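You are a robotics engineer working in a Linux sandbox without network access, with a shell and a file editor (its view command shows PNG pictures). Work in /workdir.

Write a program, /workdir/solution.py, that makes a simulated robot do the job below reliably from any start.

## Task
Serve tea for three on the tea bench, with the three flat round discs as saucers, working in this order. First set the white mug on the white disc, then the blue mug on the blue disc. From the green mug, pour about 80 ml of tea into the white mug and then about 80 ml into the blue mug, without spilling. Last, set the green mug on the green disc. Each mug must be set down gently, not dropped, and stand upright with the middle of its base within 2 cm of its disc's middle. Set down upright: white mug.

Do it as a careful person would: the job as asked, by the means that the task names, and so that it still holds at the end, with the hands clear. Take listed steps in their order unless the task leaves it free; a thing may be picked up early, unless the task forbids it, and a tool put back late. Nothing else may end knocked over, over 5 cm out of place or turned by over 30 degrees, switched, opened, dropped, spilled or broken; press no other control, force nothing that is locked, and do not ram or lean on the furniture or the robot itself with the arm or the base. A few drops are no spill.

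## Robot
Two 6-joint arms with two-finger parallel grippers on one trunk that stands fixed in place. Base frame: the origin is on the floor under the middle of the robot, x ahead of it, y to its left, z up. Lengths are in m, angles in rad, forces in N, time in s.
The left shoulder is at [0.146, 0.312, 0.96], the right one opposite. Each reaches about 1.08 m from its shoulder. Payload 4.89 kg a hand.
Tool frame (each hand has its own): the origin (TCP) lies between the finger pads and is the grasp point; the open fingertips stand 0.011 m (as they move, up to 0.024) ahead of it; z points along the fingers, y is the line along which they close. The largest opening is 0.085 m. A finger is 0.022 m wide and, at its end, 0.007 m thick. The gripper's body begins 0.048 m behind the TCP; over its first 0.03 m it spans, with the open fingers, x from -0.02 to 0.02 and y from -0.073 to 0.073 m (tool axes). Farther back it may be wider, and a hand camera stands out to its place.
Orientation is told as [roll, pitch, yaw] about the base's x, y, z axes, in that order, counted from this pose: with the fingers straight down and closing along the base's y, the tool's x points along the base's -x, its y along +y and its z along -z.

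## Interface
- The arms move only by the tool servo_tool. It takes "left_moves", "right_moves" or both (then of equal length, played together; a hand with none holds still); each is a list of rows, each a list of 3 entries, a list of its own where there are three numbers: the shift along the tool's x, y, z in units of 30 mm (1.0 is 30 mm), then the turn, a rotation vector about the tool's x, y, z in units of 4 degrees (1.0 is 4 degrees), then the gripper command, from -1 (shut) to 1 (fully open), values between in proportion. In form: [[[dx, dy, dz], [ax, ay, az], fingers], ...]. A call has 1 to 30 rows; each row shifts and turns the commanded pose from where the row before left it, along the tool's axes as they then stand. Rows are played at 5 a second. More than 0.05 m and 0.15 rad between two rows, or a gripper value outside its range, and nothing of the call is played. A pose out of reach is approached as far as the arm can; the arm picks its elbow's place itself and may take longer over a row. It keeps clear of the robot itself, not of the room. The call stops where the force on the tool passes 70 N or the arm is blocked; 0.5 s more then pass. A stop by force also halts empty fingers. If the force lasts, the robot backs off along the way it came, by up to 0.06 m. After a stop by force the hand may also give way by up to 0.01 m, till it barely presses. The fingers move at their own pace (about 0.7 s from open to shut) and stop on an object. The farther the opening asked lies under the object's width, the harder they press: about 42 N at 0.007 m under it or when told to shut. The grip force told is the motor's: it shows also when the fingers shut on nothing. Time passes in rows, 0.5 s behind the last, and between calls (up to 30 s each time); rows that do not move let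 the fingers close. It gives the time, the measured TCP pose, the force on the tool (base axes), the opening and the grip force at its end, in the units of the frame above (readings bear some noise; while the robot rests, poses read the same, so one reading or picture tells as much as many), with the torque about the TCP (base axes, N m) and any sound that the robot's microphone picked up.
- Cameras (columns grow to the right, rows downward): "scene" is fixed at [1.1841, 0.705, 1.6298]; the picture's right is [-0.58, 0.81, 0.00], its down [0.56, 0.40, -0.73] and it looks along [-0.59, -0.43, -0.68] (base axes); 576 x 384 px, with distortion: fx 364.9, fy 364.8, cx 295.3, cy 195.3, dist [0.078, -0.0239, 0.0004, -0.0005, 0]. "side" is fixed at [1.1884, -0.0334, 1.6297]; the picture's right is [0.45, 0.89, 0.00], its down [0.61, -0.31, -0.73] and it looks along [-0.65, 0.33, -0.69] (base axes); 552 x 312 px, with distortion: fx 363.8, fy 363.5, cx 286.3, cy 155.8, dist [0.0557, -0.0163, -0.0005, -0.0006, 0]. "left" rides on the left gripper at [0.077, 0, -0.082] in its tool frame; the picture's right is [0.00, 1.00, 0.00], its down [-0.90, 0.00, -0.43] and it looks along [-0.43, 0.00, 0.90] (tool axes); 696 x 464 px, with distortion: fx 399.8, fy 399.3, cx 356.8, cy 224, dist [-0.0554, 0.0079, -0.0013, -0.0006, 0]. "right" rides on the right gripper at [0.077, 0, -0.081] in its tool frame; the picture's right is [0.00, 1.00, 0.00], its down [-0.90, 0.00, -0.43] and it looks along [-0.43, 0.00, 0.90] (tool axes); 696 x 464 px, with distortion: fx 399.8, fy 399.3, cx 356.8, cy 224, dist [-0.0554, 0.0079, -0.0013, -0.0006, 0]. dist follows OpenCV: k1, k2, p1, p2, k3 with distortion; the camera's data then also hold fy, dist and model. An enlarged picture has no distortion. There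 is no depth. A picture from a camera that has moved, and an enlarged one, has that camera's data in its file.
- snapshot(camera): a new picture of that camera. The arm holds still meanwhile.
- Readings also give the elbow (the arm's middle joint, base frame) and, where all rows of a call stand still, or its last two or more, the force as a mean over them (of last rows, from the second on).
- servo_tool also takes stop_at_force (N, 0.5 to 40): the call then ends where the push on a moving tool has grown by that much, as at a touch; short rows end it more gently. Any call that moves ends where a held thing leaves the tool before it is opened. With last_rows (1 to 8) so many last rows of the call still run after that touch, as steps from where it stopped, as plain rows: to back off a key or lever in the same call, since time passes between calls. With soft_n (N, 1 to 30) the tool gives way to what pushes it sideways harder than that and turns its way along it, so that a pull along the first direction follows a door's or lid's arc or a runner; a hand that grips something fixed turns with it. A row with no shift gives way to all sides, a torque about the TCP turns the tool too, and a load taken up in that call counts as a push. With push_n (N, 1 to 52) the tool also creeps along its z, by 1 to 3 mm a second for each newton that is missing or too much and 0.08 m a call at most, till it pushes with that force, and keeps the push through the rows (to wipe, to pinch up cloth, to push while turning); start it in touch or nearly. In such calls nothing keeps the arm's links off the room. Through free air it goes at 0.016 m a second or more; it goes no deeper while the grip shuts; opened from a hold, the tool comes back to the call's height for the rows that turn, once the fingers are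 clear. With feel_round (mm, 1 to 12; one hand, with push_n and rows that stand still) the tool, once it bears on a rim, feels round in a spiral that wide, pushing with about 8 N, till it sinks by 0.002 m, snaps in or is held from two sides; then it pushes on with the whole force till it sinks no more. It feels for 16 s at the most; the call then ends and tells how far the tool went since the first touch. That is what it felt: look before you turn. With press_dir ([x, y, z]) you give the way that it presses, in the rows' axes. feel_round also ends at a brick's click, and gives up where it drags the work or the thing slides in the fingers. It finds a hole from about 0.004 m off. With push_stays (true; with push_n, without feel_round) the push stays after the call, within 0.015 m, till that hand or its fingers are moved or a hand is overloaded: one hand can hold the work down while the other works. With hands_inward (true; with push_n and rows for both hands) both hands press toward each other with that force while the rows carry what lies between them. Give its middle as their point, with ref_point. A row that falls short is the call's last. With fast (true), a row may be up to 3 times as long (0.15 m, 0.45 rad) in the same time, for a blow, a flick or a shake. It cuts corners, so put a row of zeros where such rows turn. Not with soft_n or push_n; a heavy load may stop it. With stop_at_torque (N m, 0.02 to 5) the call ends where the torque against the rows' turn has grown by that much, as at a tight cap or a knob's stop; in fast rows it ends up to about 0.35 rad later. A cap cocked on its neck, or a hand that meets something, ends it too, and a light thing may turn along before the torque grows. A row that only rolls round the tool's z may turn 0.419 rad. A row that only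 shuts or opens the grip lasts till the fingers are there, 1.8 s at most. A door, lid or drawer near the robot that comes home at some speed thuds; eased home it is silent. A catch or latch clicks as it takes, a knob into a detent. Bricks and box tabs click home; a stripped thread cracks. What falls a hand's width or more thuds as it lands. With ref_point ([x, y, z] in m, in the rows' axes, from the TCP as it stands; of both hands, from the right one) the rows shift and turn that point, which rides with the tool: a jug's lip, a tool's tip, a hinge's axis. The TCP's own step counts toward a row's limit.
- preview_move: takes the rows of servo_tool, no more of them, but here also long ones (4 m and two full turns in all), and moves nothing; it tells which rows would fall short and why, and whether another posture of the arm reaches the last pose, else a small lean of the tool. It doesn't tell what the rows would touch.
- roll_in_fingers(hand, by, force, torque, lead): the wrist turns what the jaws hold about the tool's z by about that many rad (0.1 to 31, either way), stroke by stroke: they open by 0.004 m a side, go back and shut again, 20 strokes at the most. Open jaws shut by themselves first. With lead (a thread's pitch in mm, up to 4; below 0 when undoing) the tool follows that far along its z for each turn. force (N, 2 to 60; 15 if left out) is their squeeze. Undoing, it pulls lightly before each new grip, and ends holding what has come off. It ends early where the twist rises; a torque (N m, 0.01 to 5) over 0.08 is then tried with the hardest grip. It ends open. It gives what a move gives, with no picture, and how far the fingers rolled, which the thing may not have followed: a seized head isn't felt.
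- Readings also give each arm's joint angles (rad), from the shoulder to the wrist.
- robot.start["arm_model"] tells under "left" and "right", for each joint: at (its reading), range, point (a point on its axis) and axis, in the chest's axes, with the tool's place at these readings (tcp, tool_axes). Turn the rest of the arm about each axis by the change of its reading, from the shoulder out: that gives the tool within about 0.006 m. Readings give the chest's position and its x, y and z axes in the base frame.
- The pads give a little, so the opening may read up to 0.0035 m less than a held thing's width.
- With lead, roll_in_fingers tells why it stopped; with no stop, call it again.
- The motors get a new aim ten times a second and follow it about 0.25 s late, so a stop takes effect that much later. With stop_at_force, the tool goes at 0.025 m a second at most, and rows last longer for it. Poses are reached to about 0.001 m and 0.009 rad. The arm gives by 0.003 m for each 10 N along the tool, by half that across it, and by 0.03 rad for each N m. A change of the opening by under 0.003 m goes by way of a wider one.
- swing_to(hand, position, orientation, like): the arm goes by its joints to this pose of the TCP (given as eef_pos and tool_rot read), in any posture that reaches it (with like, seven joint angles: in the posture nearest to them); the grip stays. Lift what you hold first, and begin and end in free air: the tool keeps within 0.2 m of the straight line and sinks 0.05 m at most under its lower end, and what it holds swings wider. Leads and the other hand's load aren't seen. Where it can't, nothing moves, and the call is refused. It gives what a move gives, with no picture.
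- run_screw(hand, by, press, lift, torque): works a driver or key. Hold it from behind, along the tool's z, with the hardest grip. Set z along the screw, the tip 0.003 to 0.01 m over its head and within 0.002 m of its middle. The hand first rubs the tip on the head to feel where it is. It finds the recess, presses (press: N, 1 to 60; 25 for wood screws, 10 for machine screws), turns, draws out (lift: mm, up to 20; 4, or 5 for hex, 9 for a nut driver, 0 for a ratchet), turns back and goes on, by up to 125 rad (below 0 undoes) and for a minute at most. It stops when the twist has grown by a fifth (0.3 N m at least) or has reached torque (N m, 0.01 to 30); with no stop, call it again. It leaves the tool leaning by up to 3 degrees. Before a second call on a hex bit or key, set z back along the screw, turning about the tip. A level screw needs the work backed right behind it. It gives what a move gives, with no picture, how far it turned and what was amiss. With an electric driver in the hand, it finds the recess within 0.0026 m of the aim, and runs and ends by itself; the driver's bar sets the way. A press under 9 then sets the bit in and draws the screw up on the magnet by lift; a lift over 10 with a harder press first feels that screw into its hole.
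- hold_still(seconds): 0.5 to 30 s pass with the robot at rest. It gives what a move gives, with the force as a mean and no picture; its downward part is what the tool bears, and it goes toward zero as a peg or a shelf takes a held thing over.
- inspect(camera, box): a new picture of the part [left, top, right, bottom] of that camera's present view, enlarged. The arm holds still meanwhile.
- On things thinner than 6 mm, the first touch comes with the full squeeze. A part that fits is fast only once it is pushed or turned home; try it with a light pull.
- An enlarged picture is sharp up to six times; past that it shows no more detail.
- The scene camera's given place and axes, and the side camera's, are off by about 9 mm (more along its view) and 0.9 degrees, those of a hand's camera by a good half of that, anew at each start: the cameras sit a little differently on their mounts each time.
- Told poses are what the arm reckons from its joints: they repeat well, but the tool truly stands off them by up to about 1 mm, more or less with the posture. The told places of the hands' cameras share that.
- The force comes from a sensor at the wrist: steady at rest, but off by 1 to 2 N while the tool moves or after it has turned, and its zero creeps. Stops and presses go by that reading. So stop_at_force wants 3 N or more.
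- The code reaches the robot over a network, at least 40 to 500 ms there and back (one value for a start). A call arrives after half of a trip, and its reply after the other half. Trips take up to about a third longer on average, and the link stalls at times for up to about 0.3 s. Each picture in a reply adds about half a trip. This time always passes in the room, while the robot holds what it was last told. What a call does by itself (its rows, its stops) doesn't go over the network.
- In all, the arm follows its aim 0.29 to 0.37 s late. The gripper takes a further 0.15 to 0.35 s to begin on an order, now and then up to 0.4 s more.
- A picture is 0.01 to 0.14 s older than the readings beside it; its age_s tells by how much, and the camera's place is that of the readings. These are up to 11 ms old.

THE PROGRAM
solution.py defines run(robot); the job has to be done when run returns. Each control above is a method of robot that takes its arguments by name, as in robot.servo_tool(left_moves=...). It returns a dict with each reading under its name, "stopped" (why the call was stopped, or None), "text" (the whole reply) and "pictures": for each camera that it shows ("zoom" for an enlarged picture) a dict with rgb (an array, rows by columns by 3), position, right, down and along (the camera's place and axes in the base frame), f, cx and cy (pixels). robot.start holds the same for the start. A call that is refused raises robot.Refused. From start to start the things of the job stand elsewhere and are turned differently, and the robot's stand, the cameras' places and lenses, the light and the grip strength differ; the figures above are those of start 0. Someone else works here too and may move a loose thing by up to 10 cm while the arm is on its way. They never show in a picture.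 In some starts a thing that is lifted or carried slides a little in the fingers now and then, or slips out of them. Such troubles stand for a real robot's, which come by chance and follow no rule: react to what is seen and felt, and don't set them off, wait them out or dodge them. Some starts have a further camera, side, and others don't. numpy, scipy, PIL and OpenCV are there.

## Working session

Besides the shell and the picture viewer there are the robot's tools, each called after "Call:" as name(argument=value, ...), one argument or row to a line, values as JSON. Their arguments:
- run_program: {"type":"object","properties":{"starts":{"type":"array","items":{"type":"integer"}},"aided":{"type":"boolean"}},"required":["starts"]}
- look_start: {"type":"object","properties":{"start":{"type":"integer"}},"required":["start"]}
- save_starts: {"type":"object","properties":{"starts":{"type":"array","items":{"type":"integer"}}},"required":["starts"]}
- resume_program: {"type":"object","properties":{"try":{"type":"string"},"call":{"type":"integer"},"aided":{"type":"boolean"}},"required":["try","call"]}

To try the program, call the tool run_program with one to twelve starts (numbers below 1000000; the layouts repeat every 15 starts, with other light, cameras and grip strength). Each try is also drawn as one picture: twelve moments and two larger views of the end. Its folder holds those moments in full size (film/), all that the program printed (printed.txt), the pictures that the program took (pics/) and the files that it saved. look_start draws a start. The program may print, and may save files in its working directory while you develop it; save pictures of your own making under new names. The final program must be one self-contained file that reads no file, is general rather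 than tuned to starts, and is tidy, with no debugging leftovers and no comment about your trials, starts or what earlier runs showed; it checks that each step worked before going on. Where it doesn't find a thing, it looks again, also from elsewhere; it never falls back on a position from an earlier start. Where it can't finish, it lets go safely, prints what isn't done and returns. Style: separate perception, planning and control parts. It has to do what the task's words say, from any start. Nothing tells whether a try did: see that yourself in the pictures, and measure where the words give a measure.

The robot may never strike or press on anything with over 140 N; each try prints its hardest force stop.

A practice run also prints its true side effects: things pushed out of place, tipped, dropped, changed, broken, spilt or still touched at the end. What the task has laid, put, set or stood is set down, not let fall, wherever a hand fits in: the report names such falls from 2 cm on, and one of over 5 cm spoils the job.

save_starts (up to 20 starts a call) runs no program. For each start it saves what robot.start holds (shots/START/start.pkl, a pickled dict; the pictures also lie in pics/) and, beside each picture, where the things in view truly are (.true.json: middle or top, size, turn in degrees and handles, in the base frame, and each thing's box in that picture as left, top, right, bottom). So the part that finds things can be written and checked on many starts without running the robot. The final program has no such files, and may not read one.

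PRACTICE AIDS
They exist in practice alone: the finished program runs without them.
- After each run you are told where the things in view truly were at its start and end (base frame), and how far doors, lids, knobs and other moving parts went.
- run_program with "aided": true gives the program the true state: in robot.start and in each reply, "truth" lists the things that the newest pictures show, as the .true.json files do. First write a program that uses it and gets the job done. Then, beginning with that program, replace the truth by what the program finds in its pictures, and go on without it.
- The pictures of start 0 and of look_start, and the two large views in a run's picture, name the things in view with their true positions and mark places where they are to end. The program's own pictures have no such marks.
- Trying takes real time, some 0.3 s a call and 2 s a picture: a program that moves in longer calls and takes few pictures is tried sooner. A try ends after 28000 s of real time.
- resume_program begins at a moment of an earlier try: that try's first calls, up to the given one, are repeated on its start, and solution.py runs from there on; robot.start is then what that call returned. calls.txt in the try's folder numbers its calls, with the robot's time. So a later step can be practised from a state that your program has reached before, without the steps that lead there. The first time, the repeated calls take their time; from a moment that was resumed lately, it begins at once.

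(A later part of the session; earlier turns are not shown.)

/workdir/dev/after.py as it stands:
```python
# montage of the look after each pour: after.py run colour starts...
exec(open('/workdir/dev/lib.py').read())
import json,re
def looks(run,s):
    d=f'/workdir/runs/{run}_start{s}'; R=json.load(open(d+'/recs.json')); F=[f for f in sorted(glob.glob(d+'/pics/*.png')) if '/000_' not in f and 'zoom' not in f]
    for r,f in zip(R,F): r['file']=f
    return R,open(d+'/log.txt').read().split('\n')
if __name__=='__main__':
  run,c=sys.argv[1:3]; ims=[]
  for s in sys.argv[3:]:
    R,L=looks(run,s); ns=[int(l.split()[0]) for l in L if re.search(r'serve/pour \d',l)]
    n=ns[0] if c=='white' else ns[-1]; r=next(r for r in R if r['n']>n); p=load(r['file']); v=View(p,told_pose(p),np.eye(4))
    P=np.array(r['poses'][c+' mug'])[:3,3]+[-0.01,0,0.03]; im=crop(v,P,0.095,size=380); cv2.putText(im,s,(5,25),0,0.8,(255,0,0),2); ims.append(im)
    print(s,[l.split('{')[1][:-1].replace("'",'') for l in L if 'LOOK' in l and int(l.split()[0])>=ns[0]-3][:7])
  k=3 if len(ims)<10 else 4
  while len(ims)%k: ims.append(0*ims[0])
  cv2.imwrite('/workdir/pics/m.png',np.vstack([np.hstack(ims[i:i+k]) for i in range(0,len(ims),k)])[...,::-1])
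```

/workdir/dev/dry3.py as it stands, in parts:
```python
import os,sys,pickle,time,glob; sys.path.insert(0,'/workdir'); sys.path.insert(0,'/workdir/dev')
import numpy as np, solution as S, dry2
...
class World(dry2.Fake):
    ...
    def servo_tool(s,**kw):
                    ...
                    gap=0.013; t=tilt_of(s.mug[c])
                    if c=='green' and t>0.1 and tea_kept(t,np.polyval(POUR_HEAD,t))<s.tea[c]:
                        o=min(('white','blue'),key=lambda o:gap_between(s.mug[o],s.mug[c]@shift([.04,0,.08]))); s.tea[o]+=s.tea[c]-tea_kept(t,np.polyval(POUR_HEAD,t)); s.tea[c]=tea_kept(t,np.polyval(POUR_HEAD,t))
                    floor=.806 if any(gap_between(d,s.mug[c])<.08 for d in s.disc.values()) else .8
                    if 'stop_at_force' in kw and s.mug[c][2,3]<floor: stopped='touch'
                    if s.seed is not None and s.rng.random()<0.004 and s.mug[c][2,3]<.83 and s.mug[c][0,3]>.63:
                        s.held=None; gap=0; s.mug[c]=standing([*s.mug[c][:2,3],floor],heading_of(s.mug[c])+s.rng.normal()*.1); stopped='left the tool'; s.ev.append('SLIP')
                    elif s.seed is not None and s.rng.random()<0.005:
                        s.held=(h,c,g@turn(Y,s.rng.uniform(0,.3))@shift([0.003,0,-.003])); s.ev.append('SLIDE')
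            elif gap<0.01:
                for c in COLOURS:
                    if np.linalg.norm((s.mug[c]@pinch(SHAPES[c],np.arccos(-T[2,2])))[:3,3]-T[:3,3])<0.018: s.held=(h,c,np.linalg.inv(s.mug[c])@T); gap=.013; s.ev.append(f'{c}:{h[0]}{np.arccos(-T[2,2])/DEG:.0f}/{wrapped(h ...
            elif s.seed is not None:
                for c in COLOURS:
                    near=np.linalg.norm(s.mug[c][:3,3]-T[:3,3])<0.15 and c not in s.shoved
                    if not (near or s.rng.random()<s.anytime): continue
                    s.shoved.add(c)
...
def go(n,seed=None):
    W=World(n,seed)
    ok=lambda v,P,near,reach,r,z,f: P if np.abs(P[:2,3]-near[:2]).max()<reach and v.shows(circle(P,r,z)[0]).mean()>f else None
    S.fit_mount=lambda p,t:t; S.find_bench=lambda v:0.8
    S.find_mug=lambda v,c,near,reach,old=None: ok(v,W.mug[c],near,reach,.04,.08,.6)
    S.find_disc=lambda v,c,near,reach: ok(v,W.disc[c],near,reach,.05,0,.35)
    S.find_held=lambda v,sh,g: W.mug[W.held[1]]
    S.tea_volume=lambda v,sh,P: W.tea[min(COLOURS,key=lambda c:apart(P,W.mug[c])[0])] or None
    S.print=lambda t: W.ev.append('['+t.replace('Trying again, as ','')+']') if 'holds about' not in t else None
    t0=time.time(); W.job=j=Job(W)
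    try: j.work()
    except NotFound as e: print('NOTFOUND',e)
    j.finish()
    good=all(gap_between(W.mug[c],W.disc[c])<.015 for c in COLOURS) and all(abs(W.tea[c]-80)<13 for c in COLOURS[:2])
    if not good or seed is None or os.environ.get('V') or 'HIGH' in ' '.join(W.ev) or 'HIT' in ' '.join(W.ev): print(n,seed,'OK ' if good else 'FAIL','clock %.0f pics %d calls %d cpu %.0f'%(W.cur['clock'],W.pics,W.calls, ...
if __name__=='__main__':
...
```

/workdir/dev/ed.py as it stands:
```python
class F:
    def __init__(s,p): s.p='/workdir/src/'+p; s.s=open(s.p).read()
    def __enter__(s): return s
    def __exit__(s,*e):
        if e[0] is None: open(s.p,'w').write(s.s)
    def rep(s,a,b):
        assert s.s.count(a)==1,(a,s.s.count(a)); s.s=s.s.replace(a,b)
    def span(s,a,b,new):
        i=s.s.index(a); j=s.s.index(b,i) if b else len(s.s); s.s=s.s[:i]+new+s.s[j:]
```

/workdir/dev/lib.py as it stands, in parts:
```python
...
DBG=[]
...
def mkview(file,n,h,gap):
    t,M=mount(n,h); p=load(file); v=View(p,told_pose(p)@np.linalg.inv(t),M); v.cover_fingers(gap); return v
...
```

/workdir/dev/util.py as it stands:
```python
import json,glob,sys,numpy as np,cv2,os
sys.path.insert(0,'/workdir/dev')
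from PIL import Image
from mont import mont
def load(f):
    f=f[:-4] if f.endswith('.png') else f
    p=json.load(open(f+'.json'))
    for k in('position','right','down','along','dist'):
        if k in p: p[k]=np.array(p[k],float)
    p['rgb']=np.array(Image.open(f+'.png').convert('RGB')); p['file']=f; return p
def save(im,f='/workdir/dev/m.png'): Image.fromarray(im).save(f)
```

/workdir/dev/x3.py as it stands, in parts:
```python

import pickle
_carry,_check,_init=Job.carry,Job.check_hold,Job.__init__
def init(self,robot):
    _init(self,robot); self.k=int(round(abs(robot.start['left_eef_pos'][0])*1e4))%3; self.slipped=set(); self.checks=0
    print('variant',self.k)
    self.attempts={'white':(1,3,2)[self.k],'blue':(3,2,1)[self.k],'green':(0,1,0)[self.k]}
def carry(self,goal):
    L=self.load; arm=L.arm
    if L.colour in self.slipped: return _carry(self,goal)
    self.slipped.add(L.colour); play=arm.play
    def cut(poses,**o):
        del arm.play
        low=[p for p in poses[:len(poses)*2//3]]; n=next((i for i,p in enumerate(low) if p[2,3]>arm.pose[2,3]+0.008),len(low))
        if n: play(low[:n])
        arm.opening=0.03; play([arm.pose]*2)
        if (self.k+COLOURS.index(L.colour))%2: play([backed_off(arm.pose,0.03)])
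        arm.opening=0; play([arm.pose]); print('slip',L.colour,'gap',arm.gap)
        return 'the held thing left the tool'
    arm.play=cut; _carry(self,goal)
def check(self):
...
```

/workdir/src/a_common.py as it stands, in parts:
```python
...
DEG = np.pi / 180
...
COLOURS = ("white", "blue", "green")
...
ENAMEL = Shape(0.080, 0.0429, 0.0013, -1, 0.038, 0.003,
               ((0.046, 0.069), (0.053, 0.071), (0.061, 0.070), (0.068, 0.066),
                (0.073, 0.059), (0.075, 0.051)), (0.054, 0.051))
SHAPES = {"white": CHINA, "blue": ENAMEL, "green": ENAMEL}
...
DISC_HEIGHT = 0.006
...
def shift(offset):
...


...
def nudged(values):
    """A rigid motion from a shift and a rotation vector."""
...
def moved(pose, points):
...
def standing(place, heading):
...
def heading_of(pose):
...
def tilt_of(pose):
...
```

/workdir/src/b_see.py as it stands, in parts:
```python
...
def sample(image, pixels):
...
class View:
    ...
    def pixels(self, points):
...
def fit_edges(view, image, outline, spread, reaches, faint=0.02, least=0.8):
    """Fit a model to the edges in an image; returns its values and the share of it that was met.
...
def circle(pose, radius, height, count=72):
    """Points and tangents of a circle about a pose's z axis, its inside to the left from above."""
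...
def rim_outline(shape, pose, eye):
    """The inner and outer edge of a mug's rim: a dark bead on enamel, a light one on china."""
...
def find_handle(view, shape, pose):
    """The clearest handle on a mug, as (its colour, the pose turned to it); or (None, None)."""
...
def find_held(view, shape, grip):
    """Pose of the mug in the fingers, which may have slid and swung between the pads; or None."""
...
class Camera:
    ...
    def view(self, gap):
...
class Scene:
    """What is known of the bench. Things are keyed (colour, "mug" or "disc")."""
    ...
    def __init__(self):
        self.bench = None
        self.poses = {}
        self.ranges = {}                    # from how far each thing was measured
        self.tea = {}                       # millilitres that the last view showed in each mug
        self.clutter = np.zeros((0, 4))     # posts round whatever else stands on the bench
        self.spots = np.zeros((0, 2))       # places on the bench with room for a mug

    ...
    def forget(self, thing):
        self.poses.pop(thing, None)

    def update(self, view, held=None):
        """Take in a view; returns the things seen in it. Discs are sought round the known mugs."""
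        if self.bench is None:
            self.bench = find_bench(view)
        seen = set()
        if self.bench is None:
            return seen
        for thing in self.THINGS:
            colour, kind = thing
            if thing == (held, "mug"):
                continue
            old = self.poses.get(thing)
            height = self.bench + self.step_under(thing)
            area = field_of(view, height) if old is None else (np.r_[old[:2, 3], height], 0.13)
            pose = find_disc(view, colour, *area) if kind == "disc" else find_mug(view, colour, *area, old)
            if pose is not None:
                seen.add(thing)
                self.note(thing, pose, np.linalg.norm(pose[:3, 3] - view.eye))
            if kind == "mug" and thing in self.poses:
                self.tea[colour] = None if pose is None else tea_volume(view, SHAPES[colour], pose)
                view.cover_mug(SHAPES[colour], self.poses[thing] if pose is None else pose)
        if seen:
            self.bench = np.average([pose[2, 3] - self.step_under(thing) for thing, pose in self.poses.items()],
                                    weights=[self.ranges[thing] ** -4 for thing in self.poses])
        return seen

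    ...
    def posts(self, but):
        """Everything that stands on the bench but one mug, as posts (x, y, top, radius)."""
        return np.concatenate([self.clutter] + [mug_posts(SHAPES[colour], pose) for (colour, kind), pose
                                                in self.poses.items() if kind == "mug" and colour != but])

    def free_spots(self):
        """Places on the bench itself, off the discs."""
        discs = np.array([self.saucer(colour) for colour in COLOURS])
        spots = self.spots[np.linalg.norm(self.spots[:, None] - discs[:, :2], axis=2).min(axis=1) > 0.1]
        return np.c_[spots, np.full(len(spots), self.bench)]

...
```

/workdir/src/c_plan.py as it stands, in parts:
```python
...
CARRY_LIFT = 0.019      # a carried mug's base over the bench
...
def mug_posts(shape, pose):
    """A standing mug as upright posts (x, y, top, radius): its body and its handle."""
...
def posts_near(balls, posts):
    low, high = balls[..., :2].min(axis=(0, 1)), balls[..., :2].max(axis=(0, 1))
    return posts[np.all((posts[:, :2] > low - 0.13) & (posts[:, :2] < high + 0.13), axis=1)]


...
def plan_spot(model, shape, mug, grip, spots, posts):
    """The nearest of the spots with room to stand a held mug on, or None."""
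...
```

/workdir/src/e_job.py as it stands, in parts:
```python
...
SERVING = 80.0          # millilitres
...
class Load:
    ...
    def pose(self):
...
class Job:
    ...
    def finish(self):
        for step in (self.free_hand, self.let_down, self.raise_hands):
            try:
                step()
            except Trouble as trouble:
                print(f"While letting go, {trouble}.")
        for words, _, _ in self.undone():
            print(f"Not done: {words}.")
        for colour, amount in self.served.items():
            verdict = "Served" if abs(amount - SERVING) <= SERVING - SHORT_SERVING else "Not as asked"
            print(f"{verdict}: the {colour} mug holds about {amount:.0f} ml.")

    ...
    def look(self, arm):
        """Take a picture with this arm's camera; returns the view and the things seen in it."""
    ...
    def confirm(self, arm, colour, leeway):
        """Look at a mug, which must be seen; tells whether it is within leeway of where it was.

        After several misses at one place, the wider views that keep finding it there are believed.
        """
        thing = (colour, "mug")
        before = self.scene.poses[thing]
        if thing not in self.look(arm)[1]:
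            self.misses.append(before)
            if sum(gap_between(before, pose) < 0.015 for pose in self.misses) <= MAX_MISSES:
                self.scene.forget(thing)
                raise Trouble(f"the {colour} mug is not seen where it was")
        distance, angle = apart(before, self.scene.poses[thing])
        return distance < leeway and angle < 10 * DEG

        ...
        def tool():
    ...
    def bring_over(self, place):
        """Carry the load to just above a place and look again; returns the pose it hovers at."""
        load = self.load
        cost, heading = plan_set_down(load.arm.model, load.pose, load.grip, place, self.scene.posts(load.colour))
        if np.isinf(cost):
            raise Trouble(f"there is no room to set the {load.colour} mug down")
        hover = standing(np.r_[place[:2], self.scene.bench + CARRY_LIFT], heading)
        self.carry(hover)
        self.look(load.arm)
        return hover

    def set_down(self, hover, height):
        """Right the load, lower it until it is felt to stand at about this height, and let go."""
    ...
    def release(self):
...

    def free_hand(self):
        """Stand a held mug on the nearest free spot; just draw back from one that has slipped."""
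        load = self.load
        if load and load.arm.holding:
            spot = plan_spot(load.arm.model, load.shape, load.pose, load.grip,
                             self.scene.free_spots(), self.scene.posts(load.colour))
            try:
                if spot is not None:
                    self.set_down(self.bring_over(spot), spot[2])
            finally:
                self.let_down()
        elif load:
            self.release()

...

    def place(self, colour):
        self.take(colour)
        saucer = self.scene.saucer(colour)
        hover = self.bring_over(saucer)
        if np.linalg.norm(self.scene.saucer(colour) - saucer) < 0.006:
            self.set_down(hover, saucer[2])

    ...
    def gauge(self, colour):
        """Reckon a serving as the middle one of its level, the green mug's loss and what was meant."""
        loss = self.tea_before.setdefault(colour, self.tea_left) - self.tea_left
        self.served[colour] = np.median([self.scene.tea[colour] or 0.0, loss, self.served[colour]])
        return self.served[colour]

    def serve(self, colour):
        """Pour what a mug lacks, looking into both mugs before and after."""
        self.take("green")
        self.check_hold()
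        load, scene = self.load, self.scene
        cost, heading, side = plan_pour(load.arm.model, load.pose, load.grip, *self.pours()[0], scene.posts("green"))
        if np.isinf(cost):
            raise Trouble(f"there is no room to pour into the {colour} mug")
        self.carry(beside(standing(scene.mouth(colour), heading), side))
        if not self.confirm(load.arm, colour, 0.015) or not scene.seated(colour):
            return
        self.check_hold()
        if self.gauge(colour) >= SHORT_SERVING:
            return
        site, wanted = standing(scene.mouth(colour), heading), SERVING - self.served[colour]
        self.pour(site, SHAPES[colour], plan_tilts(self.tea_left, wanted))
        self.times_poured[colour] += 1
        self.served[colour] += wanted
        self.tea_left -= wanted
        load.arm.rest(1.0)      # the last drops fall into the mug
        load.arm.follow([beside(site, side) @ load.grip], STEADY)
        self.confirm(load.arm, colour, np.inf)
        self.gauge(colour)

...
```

View /workdir/pics/m.png

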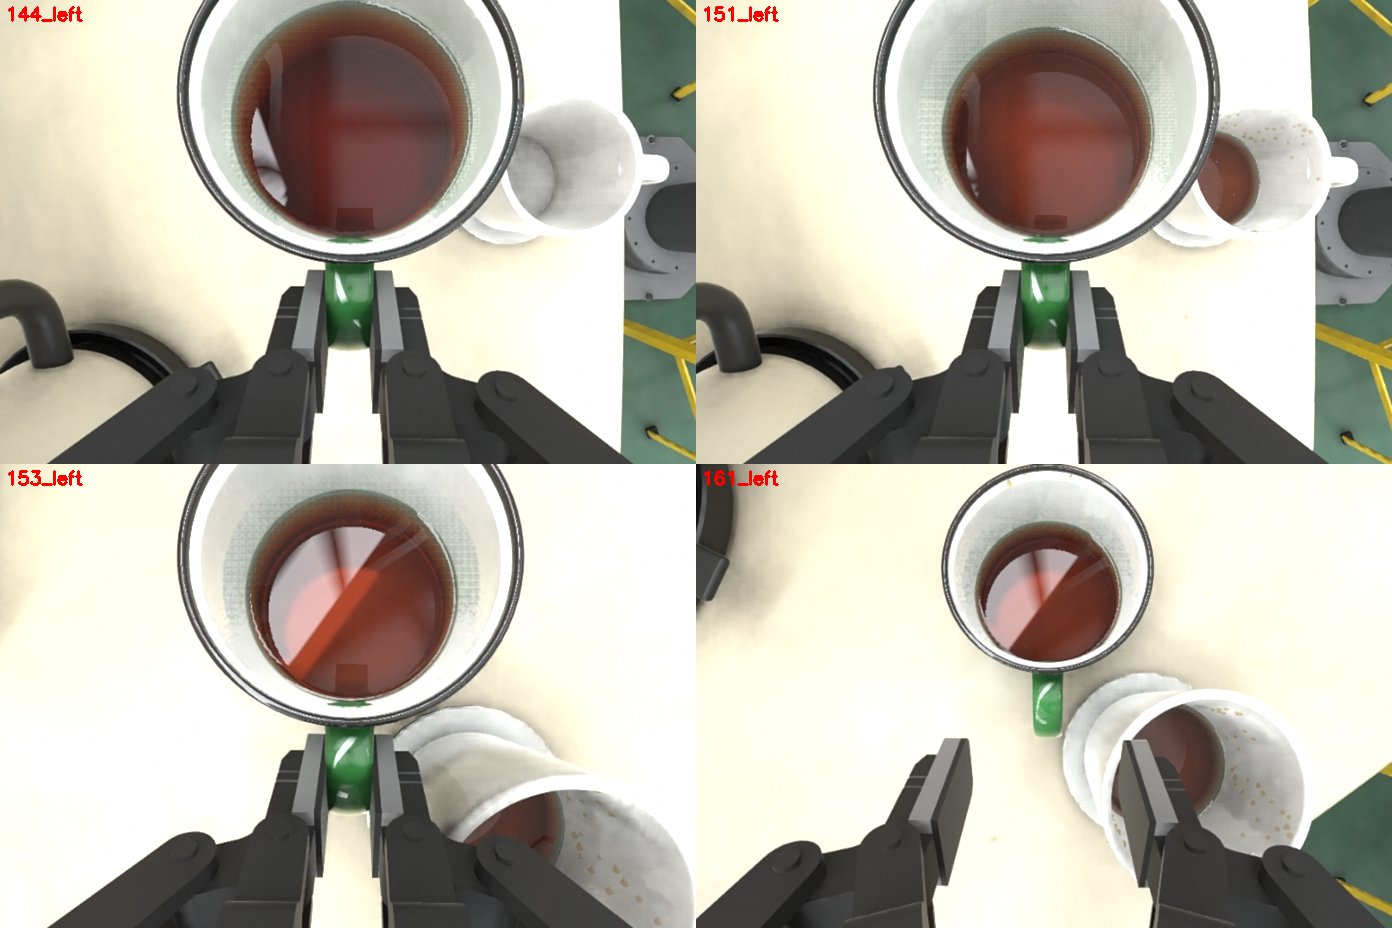

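```bash
cd /workdir; cat > /tmp/e.py <<'EOF'
import sys; sys.path.insert(0,'/workdir/dev')
from ed import F
with F('b_see.py') as f:
    f.rep("""        self.ranges = {}  ""","""        self.lost = {}                      # where each missing thing was last seen
        self.ranges = {}  """)
    f.rep("""        self.poses.pop(thing, None)
""","""        if thing in self.poses:
            self.lost[thing] = self.poses.pop(thing)
""")
    f.rep("""        old = self.poses.get(thing)
        if old is None or distance""","""        self.lost.pop(thing, None)
        old = self.poses.get(thing)
        if old is None or distance""")
    f.span('''        """Everything that stands on the bench but one mug''','    def free_spots','''        """Everything on the bench but one mug, as posts (x, y, top, radius); a lost mug gets a wide berth."""
        posts = [self.clutter]
        for colour in sorted(set(COLOURS) - {but}):
            thing, shape = (colour, "mug"), SHAPES[colour]
            if thing in self.poses:
                posts.append(mug_posts(shape, self.poses[thing]))
            elif thing in self.lost:
                posts.append([(*self.lost[thing][:2, 3], shape.height + DISC_HEIGHT, shape.radius + 0.1)])
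        return np.concatenate(posts)

''')
with F('c_plan.py') as f:
    f.rep("""    return posts[np.all((posts[:, :2] > low - 0.13) & (posts[:, :2] < high + 0.13), axis=1)]
""","""    margin = posts[:, 3:] + 0.09
    return posts[np.all((posts[:, :2] > low - margin) & (posts[:, :2] < high + margin), axis=1)]
""")
with F('e_job.py') as f:
    f.span('    def free_hand(self):','    def place(self','''    def hangs_free(self):
        """Whether the load is off the bench; if it can't be seen, it may have slid far down."""
        load, least = self.load, DISC_HEIGHT
        try:
            self.look(load.arm)
        except Trouble:
            least = 2 * CARRY_LIFT
        return load.arm.holding and load.pose[2, 3] > self.scene.bench + least

    def free_hand(self):
        """Stand a held mug on the nearest free spot; leave one that has slipped where it is."""
        load = self.load
        try:
            if load and self.hangs_free():
                spot = plan_spot(load.arm.model, load.shape, load.pose, load.grip,
                                 self.scene.free_spots(), self.scene.posts(load.colour))
                if spot is not None:
                    self.set_down(self.bring_over(spot), spot[2])
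        finally:
            self.let_down()

    def let_down(self):
        """Stand a held mug on whatever is under it, or draw back from one that has left the hand."""
        load = self.load
        if load and load.arm.holding:
            self.set_down(standing(load.pose[:3, 3], heading_of(load.pose)), self.scene.bench + DISC_HEIGHT)
        elif load:
            self.release()

''')
    f.rep("for step in (self.free_hand, self.let_down, self.raise_hands):","for step in (self.free_hand, self.raise_hands):")
    f.rep("""        self.served[colour] = np.median([self.scene.tea[colour] or 0.0, loss, self.served[colour]])
""","""        meant = SERVING if self.times_poured[colour] else 0.0
        self.served[colour] = np.median([self.scene.tea[colour] or 0.0, loss, meant])
""")
    f.rep("        self.served[colour] += wanted\n","")
    f.rep("""        self.confirm(load.arm, colour, np.inf)
        self.gauge(colour)""","""        self.look(load.arm)
        self.gauge(colour)""")
EOF
python /tmp/e.py; dev/build.sh; cat > dev/q7.py <<'EOF'
import sys; sys.path.insert(0,'/workdir/dev')
import dry3,solution as S,numpy as np,builtins
pc=S.plan_carry; out=[]
def p(*a):
    r=pc(*a)
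    if r is not None: out.append('%.2f/%.2f'%(r[:,0,3].min(),r[:,2,3].max()-.8))
    return r
S.plan_carry=p; dry3.print=lambda *a,**k: out.append(a[2])
for n in range(20): out.clear(); dry3.go(n); print(n,*out)
EOF
python dev/q7.py; cd dev; cat > q8.py <<'EOF'
from after import *
R,L=looks('016',7)
for r in R:
    if 60<r['n']<96:
        v=mkview(r['file'],7,r['hand'],r['gap']); P=np.array(r['poses']['blue mug']); sh=ENAMEL; top=moved(P,sh.height*Z); o=[]
        for t in (1e-5,0.05):
            val,met=fit_edges(v,v.pale,lambda x: rim_outline(sh,shift(top)@nudged(np.r_[x,0])@shift(-sh.height*Z),v.eye),[.01,.01,.004,t,t],(8,5,3,2,2)); o+=[met]
        DBG.clear(); find_handle(v,sh,P)
        print(r['n'],np.array(o),val[3:]/DEG,round(heading_of(P)/DEG),round(tilt_of(P)/DEG),[(round(d[2],2),d[3]) for d in DBG])
EOF
python q8.py
```

```text
1355 solution.py
0 0.64/0.02 0.69/0.02 0.69/0.13 0.65/0.13 0.65/0.12 OK 
1 0.71/0.02 0.66/0.02 0.78/0.13 0.62/0.13 0.62/0.12 OK 
2 0.67/0.02 0.64/0.02 0.75/0.13 0.59/0.13 0.59/0.12 OK 
3 0.67/0.02 0.65/0.02 0.66/0.13 0.61/0.13 0.61/0.12 OK 
4 0.69/0.02 0.79/0.02 0.75/0.13 0.71/0.13 0.69/0.12 OK 
5 0.65/0.02 0.73/0.02 0.73/0.13 0.70/0.13 0.70/0.12 OK 
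6 0.69/0.02 0.70/0.02 0.76/0.13 0.66/0.13 0.66/0.12 OK 
7 0.69/0.02 0.69/0.02 0.75/0.13 0.67/0.13 0.67/0.12 OK 
8 0.69/0.02 0.65/0.02 0.75/0.13 0.68/0.13 0.68/0.12 OK 
9 0.72/0.02 0.78/0.02 0.61/0.13 0.76/0.13 0.76/0.12 OK 
10 0.64/0.02 0.68/0.02 0.72/0.13 0.62/0.13 0.62/0.12 OK 
11 0.69/0.02 0.65/0.02 0.74/0.13 0.67/0.13 0.67/0.12 OK 
12 0.66/0.02 0.71/0.02 0.74/0.13 0.67/0.13 0.67/0.12 OK 
13 0.77/0.02 0.65/0.02 0.83/0.13 0.60/0.13 0.60/0.12 OK 
14 0.71/0.02 0.73/0.02 0.79/0.13 0.71/0.13 0.66/0.12 OK 
15 0.64/0.02 0.69/0.02 0.69/0.13 0.65/0.13 0.65/0.12 OK 
16 0.71/0.02 0.66/0.02 0.78/0.13 0.62/0.13 0.62/0.12 OK 
17 0.67/0.02 0.64/0.02 0.75/0.13 0.59/0.13 0.59/0.12 OK 
18 0.67/0.02 0.65/0.02 0.66/0.13 0.61/0.13 0.61/0.12 OK 
19 0.69/0.02 0.79/0.02 0.75/0.13 0.71/0.13 0.69/0.12 OK 
63 [0. 0.] [0. 0.] 16 5 []
67 [0.44 0.92] [-2.28  4.02] 2 0 [(np.float32(0.56), np.float64(15.5))]
71 [0.83 0.98] [-2.09  4.17] 2 5 [(np.float32(0.64), np.float64(1.0))]
73 [0.6  0.97] [-2.04  4.21] 16 5 [(np.float32(0.44), np.float64(345.5))]
77 [0.35 0.89] [-2.2   3.96] 5 0 [(np.float32(0.58), np.float64(12.5))]
81 [0.93 0.99] [-1.92  4.25] 1 5 [(np.float32(0.63), np.float64(4.5))]
83 [0.62 1.  ] [-2.23  4.15] 16 5 []
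87 [0.42 0.99] [-2.23  4.3 ] 7 5 [(np.float32(0.58), np.float64(9.0))]
92 [0.72 0.98] [-1.93  4.26] 5 5 [(np.float32(0.6), np.float64(2.5))]
94 [0.83 0.98] [-2.08  4.2 ] 5 5 [(np.float32(0.47), np.float64(0.0))]
```

```bash
cd /workdir; sed -i 's/s.rng.uniform(0,.3))@shift/s.rng.uniform(0,.3 if t<.3 else .01))@shift/; s/S.find_held=lambda v,sh,g: W.mug\[W.held\[1\]\]/S.find_held=lambda v,sh,g: W.mug[W.held[1]] if seed is None or W.rng.random()>.03 else None/' dev/dry3.py; A=""; B=""; for n in $(seq 0 14); do A="$A $n:${n}11 $n:${n}12 $n:${n}13"; B="$B $n:${n}14 $n:${n}15 $n:${n}16"; done; (python dev/dry3.py $A 0:2 > /tmp/a 2>&1) & ANY=0.0005 python dev/dry3.py $B > /tmp/b 2>&1; wait; cat /tmp/a /tmp/b | grep -c "OK "; cat /tmp/a /tmp/b | grep -E "FAIL|HIGH|Error|BAD|NOTF" | sed 's/the //g; s/ is not seen where it was/ unseen/g' | awk '{print substr($0,1,85) " ... " substr($0,length($0)-190)}' | head -20
```

```text
35
1 114 FAIL clock 232 pics 94 calls 120 cpu 3 {'white': 0, 'blue': 0, 'green': 220} t  ... andle.] [no hand can get at white mug's handle.] [Not done: set white mug on its disc.] [Not done: pour into white mug.] [Not done: pour into blue mug.] [Not done: set green mug on its disc.]
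  BAD left [0.543 0.495 0.901] [-0.97  0.97  2.53  4.78  0.41  2.88] True ...   BAD left [0.543 0.495 0.901] [-0.97  0.97  2.53  4.78  0.41  2.88] True
  BAD left [0.532 0.498 0.903] [-1.02  0.98  2.56  4.79  0.37  2.84] True ...   BAD left [0.532 0.498 0.903] [-1.02  0.98  2.56  4.79  0.37  2.84] True
  BAD left [0.527 0.499 0.903] [-1.04  0.99  2.57  4.8   0.35  2.82] True ...   BAD left [0.527 0.499 0.903] [-1.04  0.99  2.57  4.8   0.35  2.82] True
NOTFOUND green mug ... NOTFOUND green mug
4 416 FAIL clock 198 pics 40 calls 75 cpu 2 {'white': 0, 'blue': 0, 'green': 220} MOV ...  mug unseen.] HIT white down [green mug unseen.] [Not done: set white mug on its disc.] [Not done: pour into white mug.] [Not done: pour into blue mug.] [Not done: set green mug on its disc.]
8 814 FAIL clock 167 pics 32 calls 63 cpu 2 {'white': 80, 'blue': 80, 'green': 60} MO ...  21] [fingers missed white mug's handle.] white:l50/-0 down MOVE blue[86 49] [blue mug has moved.] blue:l50/0 down MOVE green[84 58] [green mug has moved.] green:l50/-0 down MOVE green[82 58]
```

```bash
cd /workdir; cat dev/dry2.py | head -50; sed -i "s/' '.join(W.ev)\[-500:\]/' '.join(W.ev)[:int(os.environ.get('N',500))]/" dev/dry3.py; ANY=0.0005 python dev/dry3.py 1:114 4:416 | cut -c1-600; grep -B1 -A4 BAD /tmp/a /tmp/b | cut -c1-60; cat /tmp/a | grep "OK " | grep -oE ".{40}HIT [a-z]+.{30}" | grep -v "MOVE white\[[0-9 -]*\] HIT" | head
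```

```text
import sys,pickle,numpy as np,json,glob,os; sys.path.insert(0,'/workdir'); sys.path.insert(0,'/workdir/dev')
from base import *
def truth(n):
    seen={}
    for f in sorted(glob.glob(f'/workdir/shots/{n}/pics/*.true.json'),key=lambda f:-len(json.load(open(f))['things'])):
        for o in json.load(open(f))['things']:
            o.pop('box',None); seen[json.dumps(o)]=o
    return list(seen.values())
class Fake:
    class Refused(Exception): pass
    def __init__(s,n):
        s.start=pickle.load(open(f'/workdir/shots/{n}/start.pkl','rb')); s.start['truth']=truth(n); s.cur={k:v for k,v in s.start.items()}
        s.k={h:Kin(s.start,h) for h in('left','right')}; s.q={h:s.k[h].at for h in s.k}; s.P={h:pose(s.start,h) for h in s.k}
    def servo_tool(s,**kw):
        s.cur=dict(s.cur)
        for h in s.k:
            p,R=s.P[h]
            rows=kw.get(h+'_moves',[]); assert len(rows)<=30
            for dd,a,g in rows:
                roll=np.abs(dd).max()==0 and a[0]==0==a[1]
                assert np.linalg.norm(dd)*.03<=0.05 and np.radians(np.linalg.norm(a)*4)<=(0.419 if roll else 0.15),(dd,a)
                p=p+R@np.array(dd)*0.03; R=R@Rot.from_rotvec(np.radians(a)*4).as_matrix()
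                q,ok=s.k[h].ik(p,R,s.q[h]); s.q[h]=q
                if not ok or (q<s.k[h].rng[:,0]).any() or (q>s.k[h].rng[:,1]).any(): print('  BAD',h,p.round(3),q.round(2),ok)
                s.cur['clock']=round(s.cur['clock']+0.2,1)
            s.P[h]=p,R
            s.cur[h+'_eef_pos']=p.tolist(); s.cur[h+'_tool_rot']=rpy(R).tolist(); s.cur[h+'_joint angles']=np.insert(s.q[h],2,0).round(2)
        s.cur['clock']+=0.7
        return s.cur
    def snapshot(s,**k): return s.start
    def inspect(s,**k): return s.start
    def hold_still(s,**k): return s.cur
if __name__=='__main__':
    import solution; os.chdir('/tmp')
    for n in sys.argv[1:]:
        print('== start',n); solution.run(Fake(int(n)))
1 114 FAIL clock 232 pics 94 calls 120 cpu 3 {'white': 0, 'blue': 0, 'green': 220} MOVE white[82 23] HIT white [the fingers missed the white mug's handle.] white:r50/-0 SLIP [the right arm stopped: left the tool.] MOVE white[80  0] MOVE blue[84 39] [the blue mug has moved.] blue:l50/3 down MOVE green[83 44] [the green mug has moved.] green:l50/-0 HIT white [the white mug is not seen where it was.] HIT white down MOVE white[86  2] [no hand can get at the white mug's handle.] [no hand can get at the white mug's handle.] [no hand can get at the white mug's handle.] [no hand can g
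NOTFOUND the green mug
4 416 FAIL clock 198 pics 40 calls 75 cpu 2 {'white': 0, 'blue': 0, 'green': 220} MOVE white[ 84 -19] [the fingers missed the white mug's handle.] white:l50/0 down MOVE blue[107  56] [the blue mug has moved.] blue:l50/-0 down MOVE white[77 11] MOVE green[96 66] [the green mug has moved.] green:l50/-0 [the white mug is not seen where it was.] HIT white down [the green mug is not seen where it was.] [Not done: set the white mug on its disc.] [Not done: pour into the white mug.] [Not done: pour into the blue mug.] [Not done: set the green mug on its disc.]
/tmp/b-3 315 OK  clock 181 pics 33 calls 66 cpu 2 {'white': 
/tmp/b:  BAD left [0.543 0.495 0.901] [-0.97  0.97  2.53  4.
/tmp/b:  BAD left [0.532 0.498 0.903] [-1.02  0.98  2.56  4.
/tmp/b:  BAD left [0.527 0.499 0.903] [-1.04  0.99  2.57  4.
/tmp/b-3 316 OK  clock 176 pics 33 calls 62 cpu 2 {'white': 
/tmp/b-4 414 OK  clock 192 pics 38 calls 74 cpu 2 {'white': 
/tmp/b-NOTFOUND the green mug
/tmp/b-4 416 FAIL clock 198 pics 40 calls 75 cpu 2 {'white':
```

```bash
cd /workdir; cat > /tmp/e.py <<'EOF'
import sys; sys.path.insert(0,'/workdir/dev')
from ed import F
with F('b_see.py') as f:
    f.rep("posts.append([(*self.lost[thing][:2, 3], shape.height + DISC_HEIGHT, shape.radius + 0.1)])","posts.append([(*moved(self.lost[thing], shape.height * Z), shape.radius + 0.1)])")
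EOF
python /tmp/e.py; dev/build.sh; ANY=0.0005 N=330 python dev/dry3.py 1:114 4:416; cat >> dev/x3.py <<'EOF'
_upd=Scene.update
def upd(self,view,held=None):
    seen=_upd(self,view,held); t=('white','mug')
    if held=='green' and t in seen and not hasattr(self,'dropped') and view.tool[2,3]>0.95:
        self.dropped=1; seen.discard(t)
    return seen
Scene.update=upd
EOF
dev/build.sh spy.py x3.py
```

```text
1355 solution.py
1 114 OK  clock 292 pics 56 calls 113 cpu 3 {'white': 80, 'blue': 80, 'green': 60} MOVE white[82 23] HIT white [the fingers missed the white mug's handle.] white:r50/-0 SLIP [the right arm stopped: left the tool.] MOVE white[80  0] MOVE blue[84 39] [the blue mug has moved.] blue:l50/3 down MOVE green[83 44] [the green mug has moved.] green:l50/-0 HIT white [the white mug is not seen where it was.] down MOVE bl
1422 solution.py
```

Call:
run_program(
  starts=[6,7,2,3,8,11],
  aided=true,
)

```text
start 6: the program ran to its end; ended at 391 s after 188 calls; force stops 0; side effects: none; picture: runs/017_start6/film.png
truly, at the start (base frame, m): mug middle [0.994, -0.135, 0.847], turned 180.0 degrees; wear disc middle [0.689, -0.032, 0.803], turned 6.0 degrees; enamel mug middle [0.721, 0.152, 0.84], turned 180.0 degrees; wear disc middle [0.703, 0.261, 0.803], turned -112.0 degrees; enamel mug middle [0.809, 0.512, 0.84], turned 180.0 degrees; wear disc middle [0.674, 0.452, 0.803], turned -97.0 degrees
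truly, at the end (base frame, m): mug middle [0.671, -0.032, 0.853], turned 178.0 degrees; wear disc middle [0.689, -0.032, 0.803], turned 6.0 degrees; enamel mug middle [0.686, 0.262, 0.846], turned -178.0 degrees; wear disc middle [0.703, 0.261, 0.803], turned -112.0 degrees; enamel mug middle [0.66, 0.452, 0.846], turned 178.0 degrees; wear disc middle [0.674, 0.452, 0.803], turned -97.0 degrees
truly, parts that move: kettle switch turns from 0 (shut) to 14 (open) degrees: 0 at the start, 0 to 0 on the way, 0 at the end; kettle lid turns from 0 (shut) to 82 (open) degrees: -0 at the start, -0 to -0 on the way, -0 at the end; microwave door turns from 0 (shut) to 100 (open) degrees: 0 at the start, 0 to 0 on the way, 0 at the end; microwave turntable turns from 0 (shut) to 90 (open) degrees: 0 at the start, 0 to 0 on the way, 0 at the end; spoons drawer slides from 0 (shut) to 429 (open) mm: 0 at the start, 0 to 0 on the way, 0 at the end; tea towels drawer slides from 0 (shut) to 429 (open) mm: -0 at the start, -0 to -0 on the way, -0 at the end; lunch box lid turns from 0 (shut) to 105 (open) degrees: -0 at the start, -0 to -0 on the way, -0 at the end
variant 1
slip white gap 0.0
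Trying again, as the right arm stopped: the held thing left the tool.
Trying again, as the white mug is not seen in the hand.
Trying again, as the white mug is not seen in the hand.
slip blue gap 0.0137
Trying again, as the right arm stopped: the held thing left the tool.
slip green gap 0.0
Trying again, as the left arm stopped: the held thing left the tool.
Trying again, as the white mug is not seen where it was.
Trying again, as forced slide.
Served: the white mug holds about 79 ml.
Served: the blue mug holds about 80 ml.

start 7: the program ran to its end; ended at 429 s after 202 calls; force stops 0; side effects: none; picture: runs/017_start7/film.png
truly, at the start (base frame, m): mug middle [0.708, 0.178, 0.847], turned 180.0 degrees; wear disc middle [0.689, 0.026, 0.803], turned 120.0 degrees; enamel mug middle [0.897, 0.475, 0.84], turned 180.0 degrees; wear disc middle [0.689, 0.375, 0.803], turned -102.0 degrees; enamel mug middle [0.832, 0.721, 0.84], turned 180.0 degrees; wear disc middle [0.703, 0.57, 0.803], turned 168.0 degrees
truly, at the end (base frame, m): mug middle [0.672, 0.028, 0.853], turned -178.0 degrees; wear disc middle [0.689, 0.026, 0.803], turned 121.0 degrees; enamel mug middle [0.675, 0.376, 0.846], turned 176.0 degrees; wear disc middle [0.689, 0.375, 0.803], turned -102.0 degrees; enamel mug middle [0.687, 0.567, 0.846], turned -180.0 degrees; wear disc middle [0.703, 0.57, 0.803], turned 168.0 degrees
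truly, parts that move: kettle switch turns from 0 (shut) to 14 (open) degrees: 0 at the start, 0 to 0 on the way, 0 at the end; kettle lid turns from 0 (shut) to 82 (open) degrees: -0 at the start, -0 to -0 on the way, -0 at the end; spoons drawer slides from 0 (shut) to 429 (open) mm: 0 at the start, 0 to 0 on the way, 0 at the end; tea towels drawer slides from 0 (shut) to 429 (open) mm: -0 at the start, -0 to -0 on the way, -0 at the end; lunch box lid turns from 0 (shut) to 105 (open) degrees: -0 at the start, -0 to -0 on the way, -0 at the end
variant 2
slip white gap 0.0147
Trying again, as the right arm stopped: the held thing left the tool.
slip blue gap 0.0
Trying again, as the left arm stopped: the held thing left the tool.
Trying again, as things stand otherwise than it seemed.
Trying again, as things stand otherwise than it seemed.
Trying again, as things stand otherwise than it seemed.
Trying again, as the blue mug has moved.
Trying again, as the left arm stopped: it fell short.
Trying again, as the blue mug has moved.
Trying again, as things stand otherwise than it seemed.
slip green gap 0.0129
Trying again, as the left arm stopped: the held thing left the tool.
Trying again, as the white mug is not seen where it was.
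Trying again, as forced slide.
Served: the white mug holds about 79 ml.
Served: the blue mug holds about 81 ml.

start 2: the program ran to its end; ended at 283 s after 170 calls; force stops 0; side effects: none; picture: runs/017_start2/film.png
truly, at the start (base frame, m): mug middle [0.896, -0.041, 0.847], turned 180.0 degrees; wear disc middle [0.671, -0.097, 0.803], turned -143.0 degrees; enamel mug middle [0.864, 0.371, 0.84], turned 180.0 degrees; wear disc middle [0.64, 0.188, 0.803], turned 175.0 degrees; enamel mug middle [0.809, 0.491, 0.84], turned 180.0 degrees; wear disc middle [0.641, 0.584, 0.803], turned -36.0 degrees
truly, at the end (base frame, m): mug middle [0.655, -0.096, 0.853], turned -180.0 degrees; wear disc middle [0.671, -0.097, 0.803], turned -143.0 degrees; enamel mug middle [0.623, 0.189, 0.846], turned -179.0 degrees; wear disc middle [0.64, 0.188, 0.803], turned 175.0 degrees; enamel mug middle [0.629, 0.585, 0.846], turned 178.0 degrees; wear disc middle [0.641, 0.584, 0.803], turned -36.0 degrees
truly, parts that move: kettle switch turns from 0 (shut) to 14 (open) degrees: 0 at the start, 0 to 0 on the way, 0 at the end; kettle lid turns from 0 (shut) to 82 (open) degrees: -0 at the start, -0 to -0 on the way, -0 at the end; microwave door turns from 0 (shut) to 100 (open) degrees: 0 at the start, 0 to 0 on the way, 0 at the end; tea things drawer slides from 0 (shut) to 429 (open) mm: 0 at the start, 0 to 0 on the way, 0 at the end; spoons drawer slides from 0 (shut) to 429 (open) mm: 0 at the start, 0 to 0 on the way, 0 at the end; tea towels drawer slides from 0 (shut) to 429 (open) mm: -0 at the start, -0 to -0 on the way, -0 at the end
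variant 1
slip white gap 0.0
Trying again, as the left arm stopped: the held thing left the tool.
slip blue gap 0.0129
Trying again, as the left arm stopped: the held thing left the tool.
slip green gap 0.0
Trying again, as the left arm stopped: the held thing left the tool.
Trying again, as the white mug is not seen where it was.
Trying again, as forced slide.
Served: the white mug holds about 83 ml.
Served: the blue mug holds about 79 ml.

start 3: the program ran to its end; ended at 300 s after 173 calls; force stops 0; side effects: none; picture: runs/017_start3/film.png
truly, at the start (base frame, m): mug middle [1.034, -0.087, 0.847], turned 180.0 degrees; wear disc middle [0.667, 0.019, 0.803], turned 28.0 degrees; enamel mug middle [0.827, 0.153, 0.84], turned 180.0 degrees; wear disc middle [0.652, 0.235, 0.803], turned -66.0 degrees; enamel mug middle [0.647, 0.593, 0.84], turned 180.0 degrees; wear disc middle [0.65, 0.473, 0.803], turned -24.0 degrees
truly, at the end (base frame, m): mug middle [0.651, 0.021, 0.853], turned -179.0 degrees; wear disc middle [0.667, 0.019, 0.803], turned 28.0 degrees; enamel mug middle [0.636, 0.236, 0.846], turned 177.0 degrees; wear disc middle [0.652, 0.235, 0.803], turned -66.0 degrees; enamel mug middle [0.636, 0.474, 0.846], turned -180.0 degrees; wear disc middle [0.65, 0.473, 0.803], turned -24.0 degrees
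truly, parts that move: kettle switch turns from 0 (shut) to 14 (open) degrees: 0 at the start, 0 to 0 on the way, 0 at the end; kettle lid turns from 0 (shut) to 82 (open) degrees: -0 at the start, -0 to -0 on the way, -0 at the end; microwave door turns from 0 (shut) to 100 (open) degrees: 0 at the start, 0 to 0 on the way, 0 at the end; microwave turntable turns from 0 (shut) to 90 (open) degrees: 0 at the start, 0 to 0 on the way, 0 at the end; spoons drawer slides from 0 (shut) to 429 (open) mm: 0 at the start, 0 to 0 on the way, 0 at the end; tea towels drawer slides from 0 (shut) to 429 (open) mm: -0 at the start, -0 to -0 on the way, -0 at the end
variant 1
slip white gap 0.0
Trying again, as the right arm stopped: the held thing left the tool.
slip blue gap 0.0127
Trying again, as the right arm stopped: the held thing left the tool.
Trying again, as things stand otherwise than it seemed.
slip green gap 0.0
Trying again, as the left arm stopped: the held thing left the tool.
Trying again, as the white mug is not seen where it was.
Trying again, as forced slide.
Served: the white mug holds about 83 ml.
Served: the blue mug holds about 74 ml.

start 8: the program ran to its end; ended at 328 s after 190 calls; force stops 0; side effects: none; picture: runs/017_start8/film.png
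truly, at the start (base frame, m): mug middle [0.817, 0.161, 0.847], turned 180.0 degrees; wear disc middle [0.686, 0.055, 0.803], turned -17.0 degrees; enamel mug middle [0.914, 0.431, 0.84], turned -180.0 degrees; wear disc middle [0.646, 0.222, 0.803], turned -64.0 degrees; enamel mug middle [0.776, 0.647, 0.84], turned 180.0 degrees; wear disc middle [0.756, 0.504, 0.803], turned 9.0 degrees
truly, at the end (base frame, m): mug middle [0.669, 0.058, 0.853], turned 179.0 degrees; wear disc middle [0.686, 0.055, 0.803], turned -17.0 degrees; enamel mug middle [0.632, 0.221, 0.846], turned -177.0 degrees; wear disc middle [0.646, 0.222, 0.803], turned -64.0 degrees; enamel mug middle [0.739, 0.504, 0.846], turned 180.0 degrees; wear disc middle [0.756, 0.504, 0.803], turned 9.0 degrees
truly, parts that move: kettle switch turns from 0 (shut) to 14 (open) degrees: 0 at the start, 0 to 0 on the way, 0 at the end; kettle lid turns from 0 (shut) to 82 (open) degrees: -0 at the start, -0 to -0 on the way, -0 at the end; lunch box lid turns from 0 (shut) to 105 (open) degrees: -0 at the start, -0 to -0 on the way, -0 at the end; spoons drawer slides from 0 (shut) to 429 (open) mm: 0 at the start, 0 to 0 on the way, 0 at the end; tea towels drawer slides from 0 (shut) to 429 (open) mm: -0 at the start, -0 to -0 on the way, -0 at the end
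variant 1
slip white gap 0.0
Trying again, as the right arm stopped: the held thing left the tool.
slip blue gap 0.0127
Trying again, as the left arm stopped: the held thing left the tool.
slip green gap 0.0
Trying again, as the left arm stopped: the held thing left the tool.
Trying again, as the white mug is not seen where it was.
Trying again, as the blue mug is not seen where it was.
Trying again, as things stand otherwise than it seemed.
Trying again, as forced slide.
Served: the white mug holds about 80 ml.
Served: the blue mug holds about 80 ml.

start 11: the program ran to its end; ended at 355 s after 185 calls; force stops 0; side effects: none; picture: runs/017_start11/film.png
truly, at the start (base frame, m): mug middle [0.829, -0.074, 0.847], turned 180.0 degrees; wear disc middle [0.692, 0.156, 0.803], turned 8.0 degrees; enamel mug middle [0.824, 0.278, 0.84], turned 180.0 degrees; wear disc middle [0.652, 0.301, 0.803], turned -76.0 degrees; enamel mug middle [0.773, 0.662, 0.84], turned 180.0 degrees; wear disc middle [0.67, 0.531, 0.803], turned -104.0 degrees
truly, at the end (base frame, m): mug middle [0.672, 0.157, 0.853], turned -179.0 degrees; wear disc middle [0.692, 0.156, 0.803], turned 8.0 degrees; enamel mug middle [0.636, 0.304, 0.846], turned 169.0 degrees; wear disc middle [0.652, 0.301, 0.803], turned -76.0 degrees; enamel mug middle [0.653, 0.533, 0.846], turned 179.0 degrees; wear disc middle [0.67, 0.531, 0.803], turned -104.0 degrees
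truly, parts that move: microwave door turns from 0 (shut) to 100 (open) degrees: 0 at the start, 0 to 0 on the way, 0 at the end; kettle switch turns from 0 (shut) to 14 (open) degrees: 0 at the start, 0 to 0 on the way, 0 at the end; kettle lid turns from 0 (shut) to 82 (open) degrees: -0 at the start, -0 to -0 on the way, -0 at the end; tea things drawer slides from 0 (shut) to 429 (open) mm: 0 at the start, 0 to 0 on the way, 0 at the end; spare rags drawer slides from 0 (shut) to 429 (open) mm: 0 at the start, 0 to 0 on the way, 0 at the end; spoons drawer slides from 0 (shut) to 429 (open) mm: 0 at the start, 0 to 0 on the way, 0 at the end
variant 0
slip white gap 0.0144
Trying again, as the left arm stopped: the held thing left the tool.
slip blue gap 0.0
Trying again, as the right arm stopped: the held thing left the tool.
Trying again, as things stand otherwise than it seemed.
Trying again, as things stand otherwise than it seemed.
Trying again, as the blue mug is not seen where it was.
slip green gap 0.012
Trying again, as the left arm stopped: the held thing left the tool.
Trying again, as the white mug is not seen where it was.
Trying again, as forced slide.
Served: the white mug holds about 84 ml.
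Served: the blue mug holds about 83 ml.
```

```bash
cd /workdir/dev; cat > q9.py <<'EOF'
from after import *
out=[]
for d in sorted(sum([glob.glob(f'/workdir/runs/{r}_start*') for r in ('011','013','016','017')],[])):
    run,s=d.split('/')[-1].split('_start'); s=int(s); R,L=looks(run,s)
    for r in R:
        if r['held'] and r['gap']>0.005 and (r['held']=='white' or r['n']%4==0):
            v=mkview(r['file'],s,r['hand'],r['gap']); DBG.clear(); sh=SHAPES[r['held']]; g=np.array(r['grip']); P=find_held(v,sh,g)
            Q=v.tool@np.linalg.inv(g); glare=np.mean(sample(v.rgb[...,2],v.pixels(circle(Q,sh.radius+.002,sh.height)[0]))>248)
            out.append((round(float(DBG[-1][1]),2),round(float(glare),2),run,s,r['n'],r['held'],P is not None))
for o in sorted(out)[:14]: print(*o)
print(len(out))
EOF
python q9.py; cd ..; for s in 7 11 8; do grep -E "LOOK" runs/017_start$s/log.txt | grep -v "wm\[.*wm" | awk '$1>48 && $1<(s==8?135:105)' s=$s | grep -oE "^[0-9]+|bm\[[^]]*\]" | tr '\n' ' '; echo; done
```

```text
0.11 0.0 017 2 104 green False
0.11 0.01 017 6 68 blue False
0.12 0.0 017 2 152 green False
0.15 0.06 017 6 34 white False
0.15 0.08 017 6 72 blue False
0.16 0.01 017 6 52 white False
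0.16 0.26 017 6 176 green False
0.17 0.1 017 6 172 green False
0.18 0.0 017 3 33 white False
0.18 0.1 017 6 124 green False
0.18 0.14 017 6 88 blue False
0.2 0.0 017 2 34 white False
0.22 0.0 016 7 56 blue False
0.25 0.0 017 7 120 green False
217
49 bm[912 474 801] 53 61 bm[765 408 803] 65 bm[771 412 799] 69 bm[764 408 803] 73 bm[770 411 800] 77 bm[764 408 803] 79 bm[764 408 803] 83 bm[765 409 803] 88 bm[770 411 800] 90 bm[764 408 803] 94 bm[765 409 803] 98 bm[770 411 800] 100 bm[763 408 803] 104 
50 bm[841 277 801] 54 62 bm[711 291 805] 66 bm[708 293 804] 69 bm[711 291 805] 71 bm[711 291 805] 73 77 bm[774 306 802] 79 bm[775 304 799] 81 bm[775 304 799] 85 87 92 bm[649 302 805] 95 97 101 
50 54 59 bm[732 289 799] 63 bm[733 288 800] 65 bm[733 288 800] 69 71 76 bm[648 221 806] 80 82 86 94 97 99 103 105 106 108 113 116 118 122 124 126 130 132 133 
```

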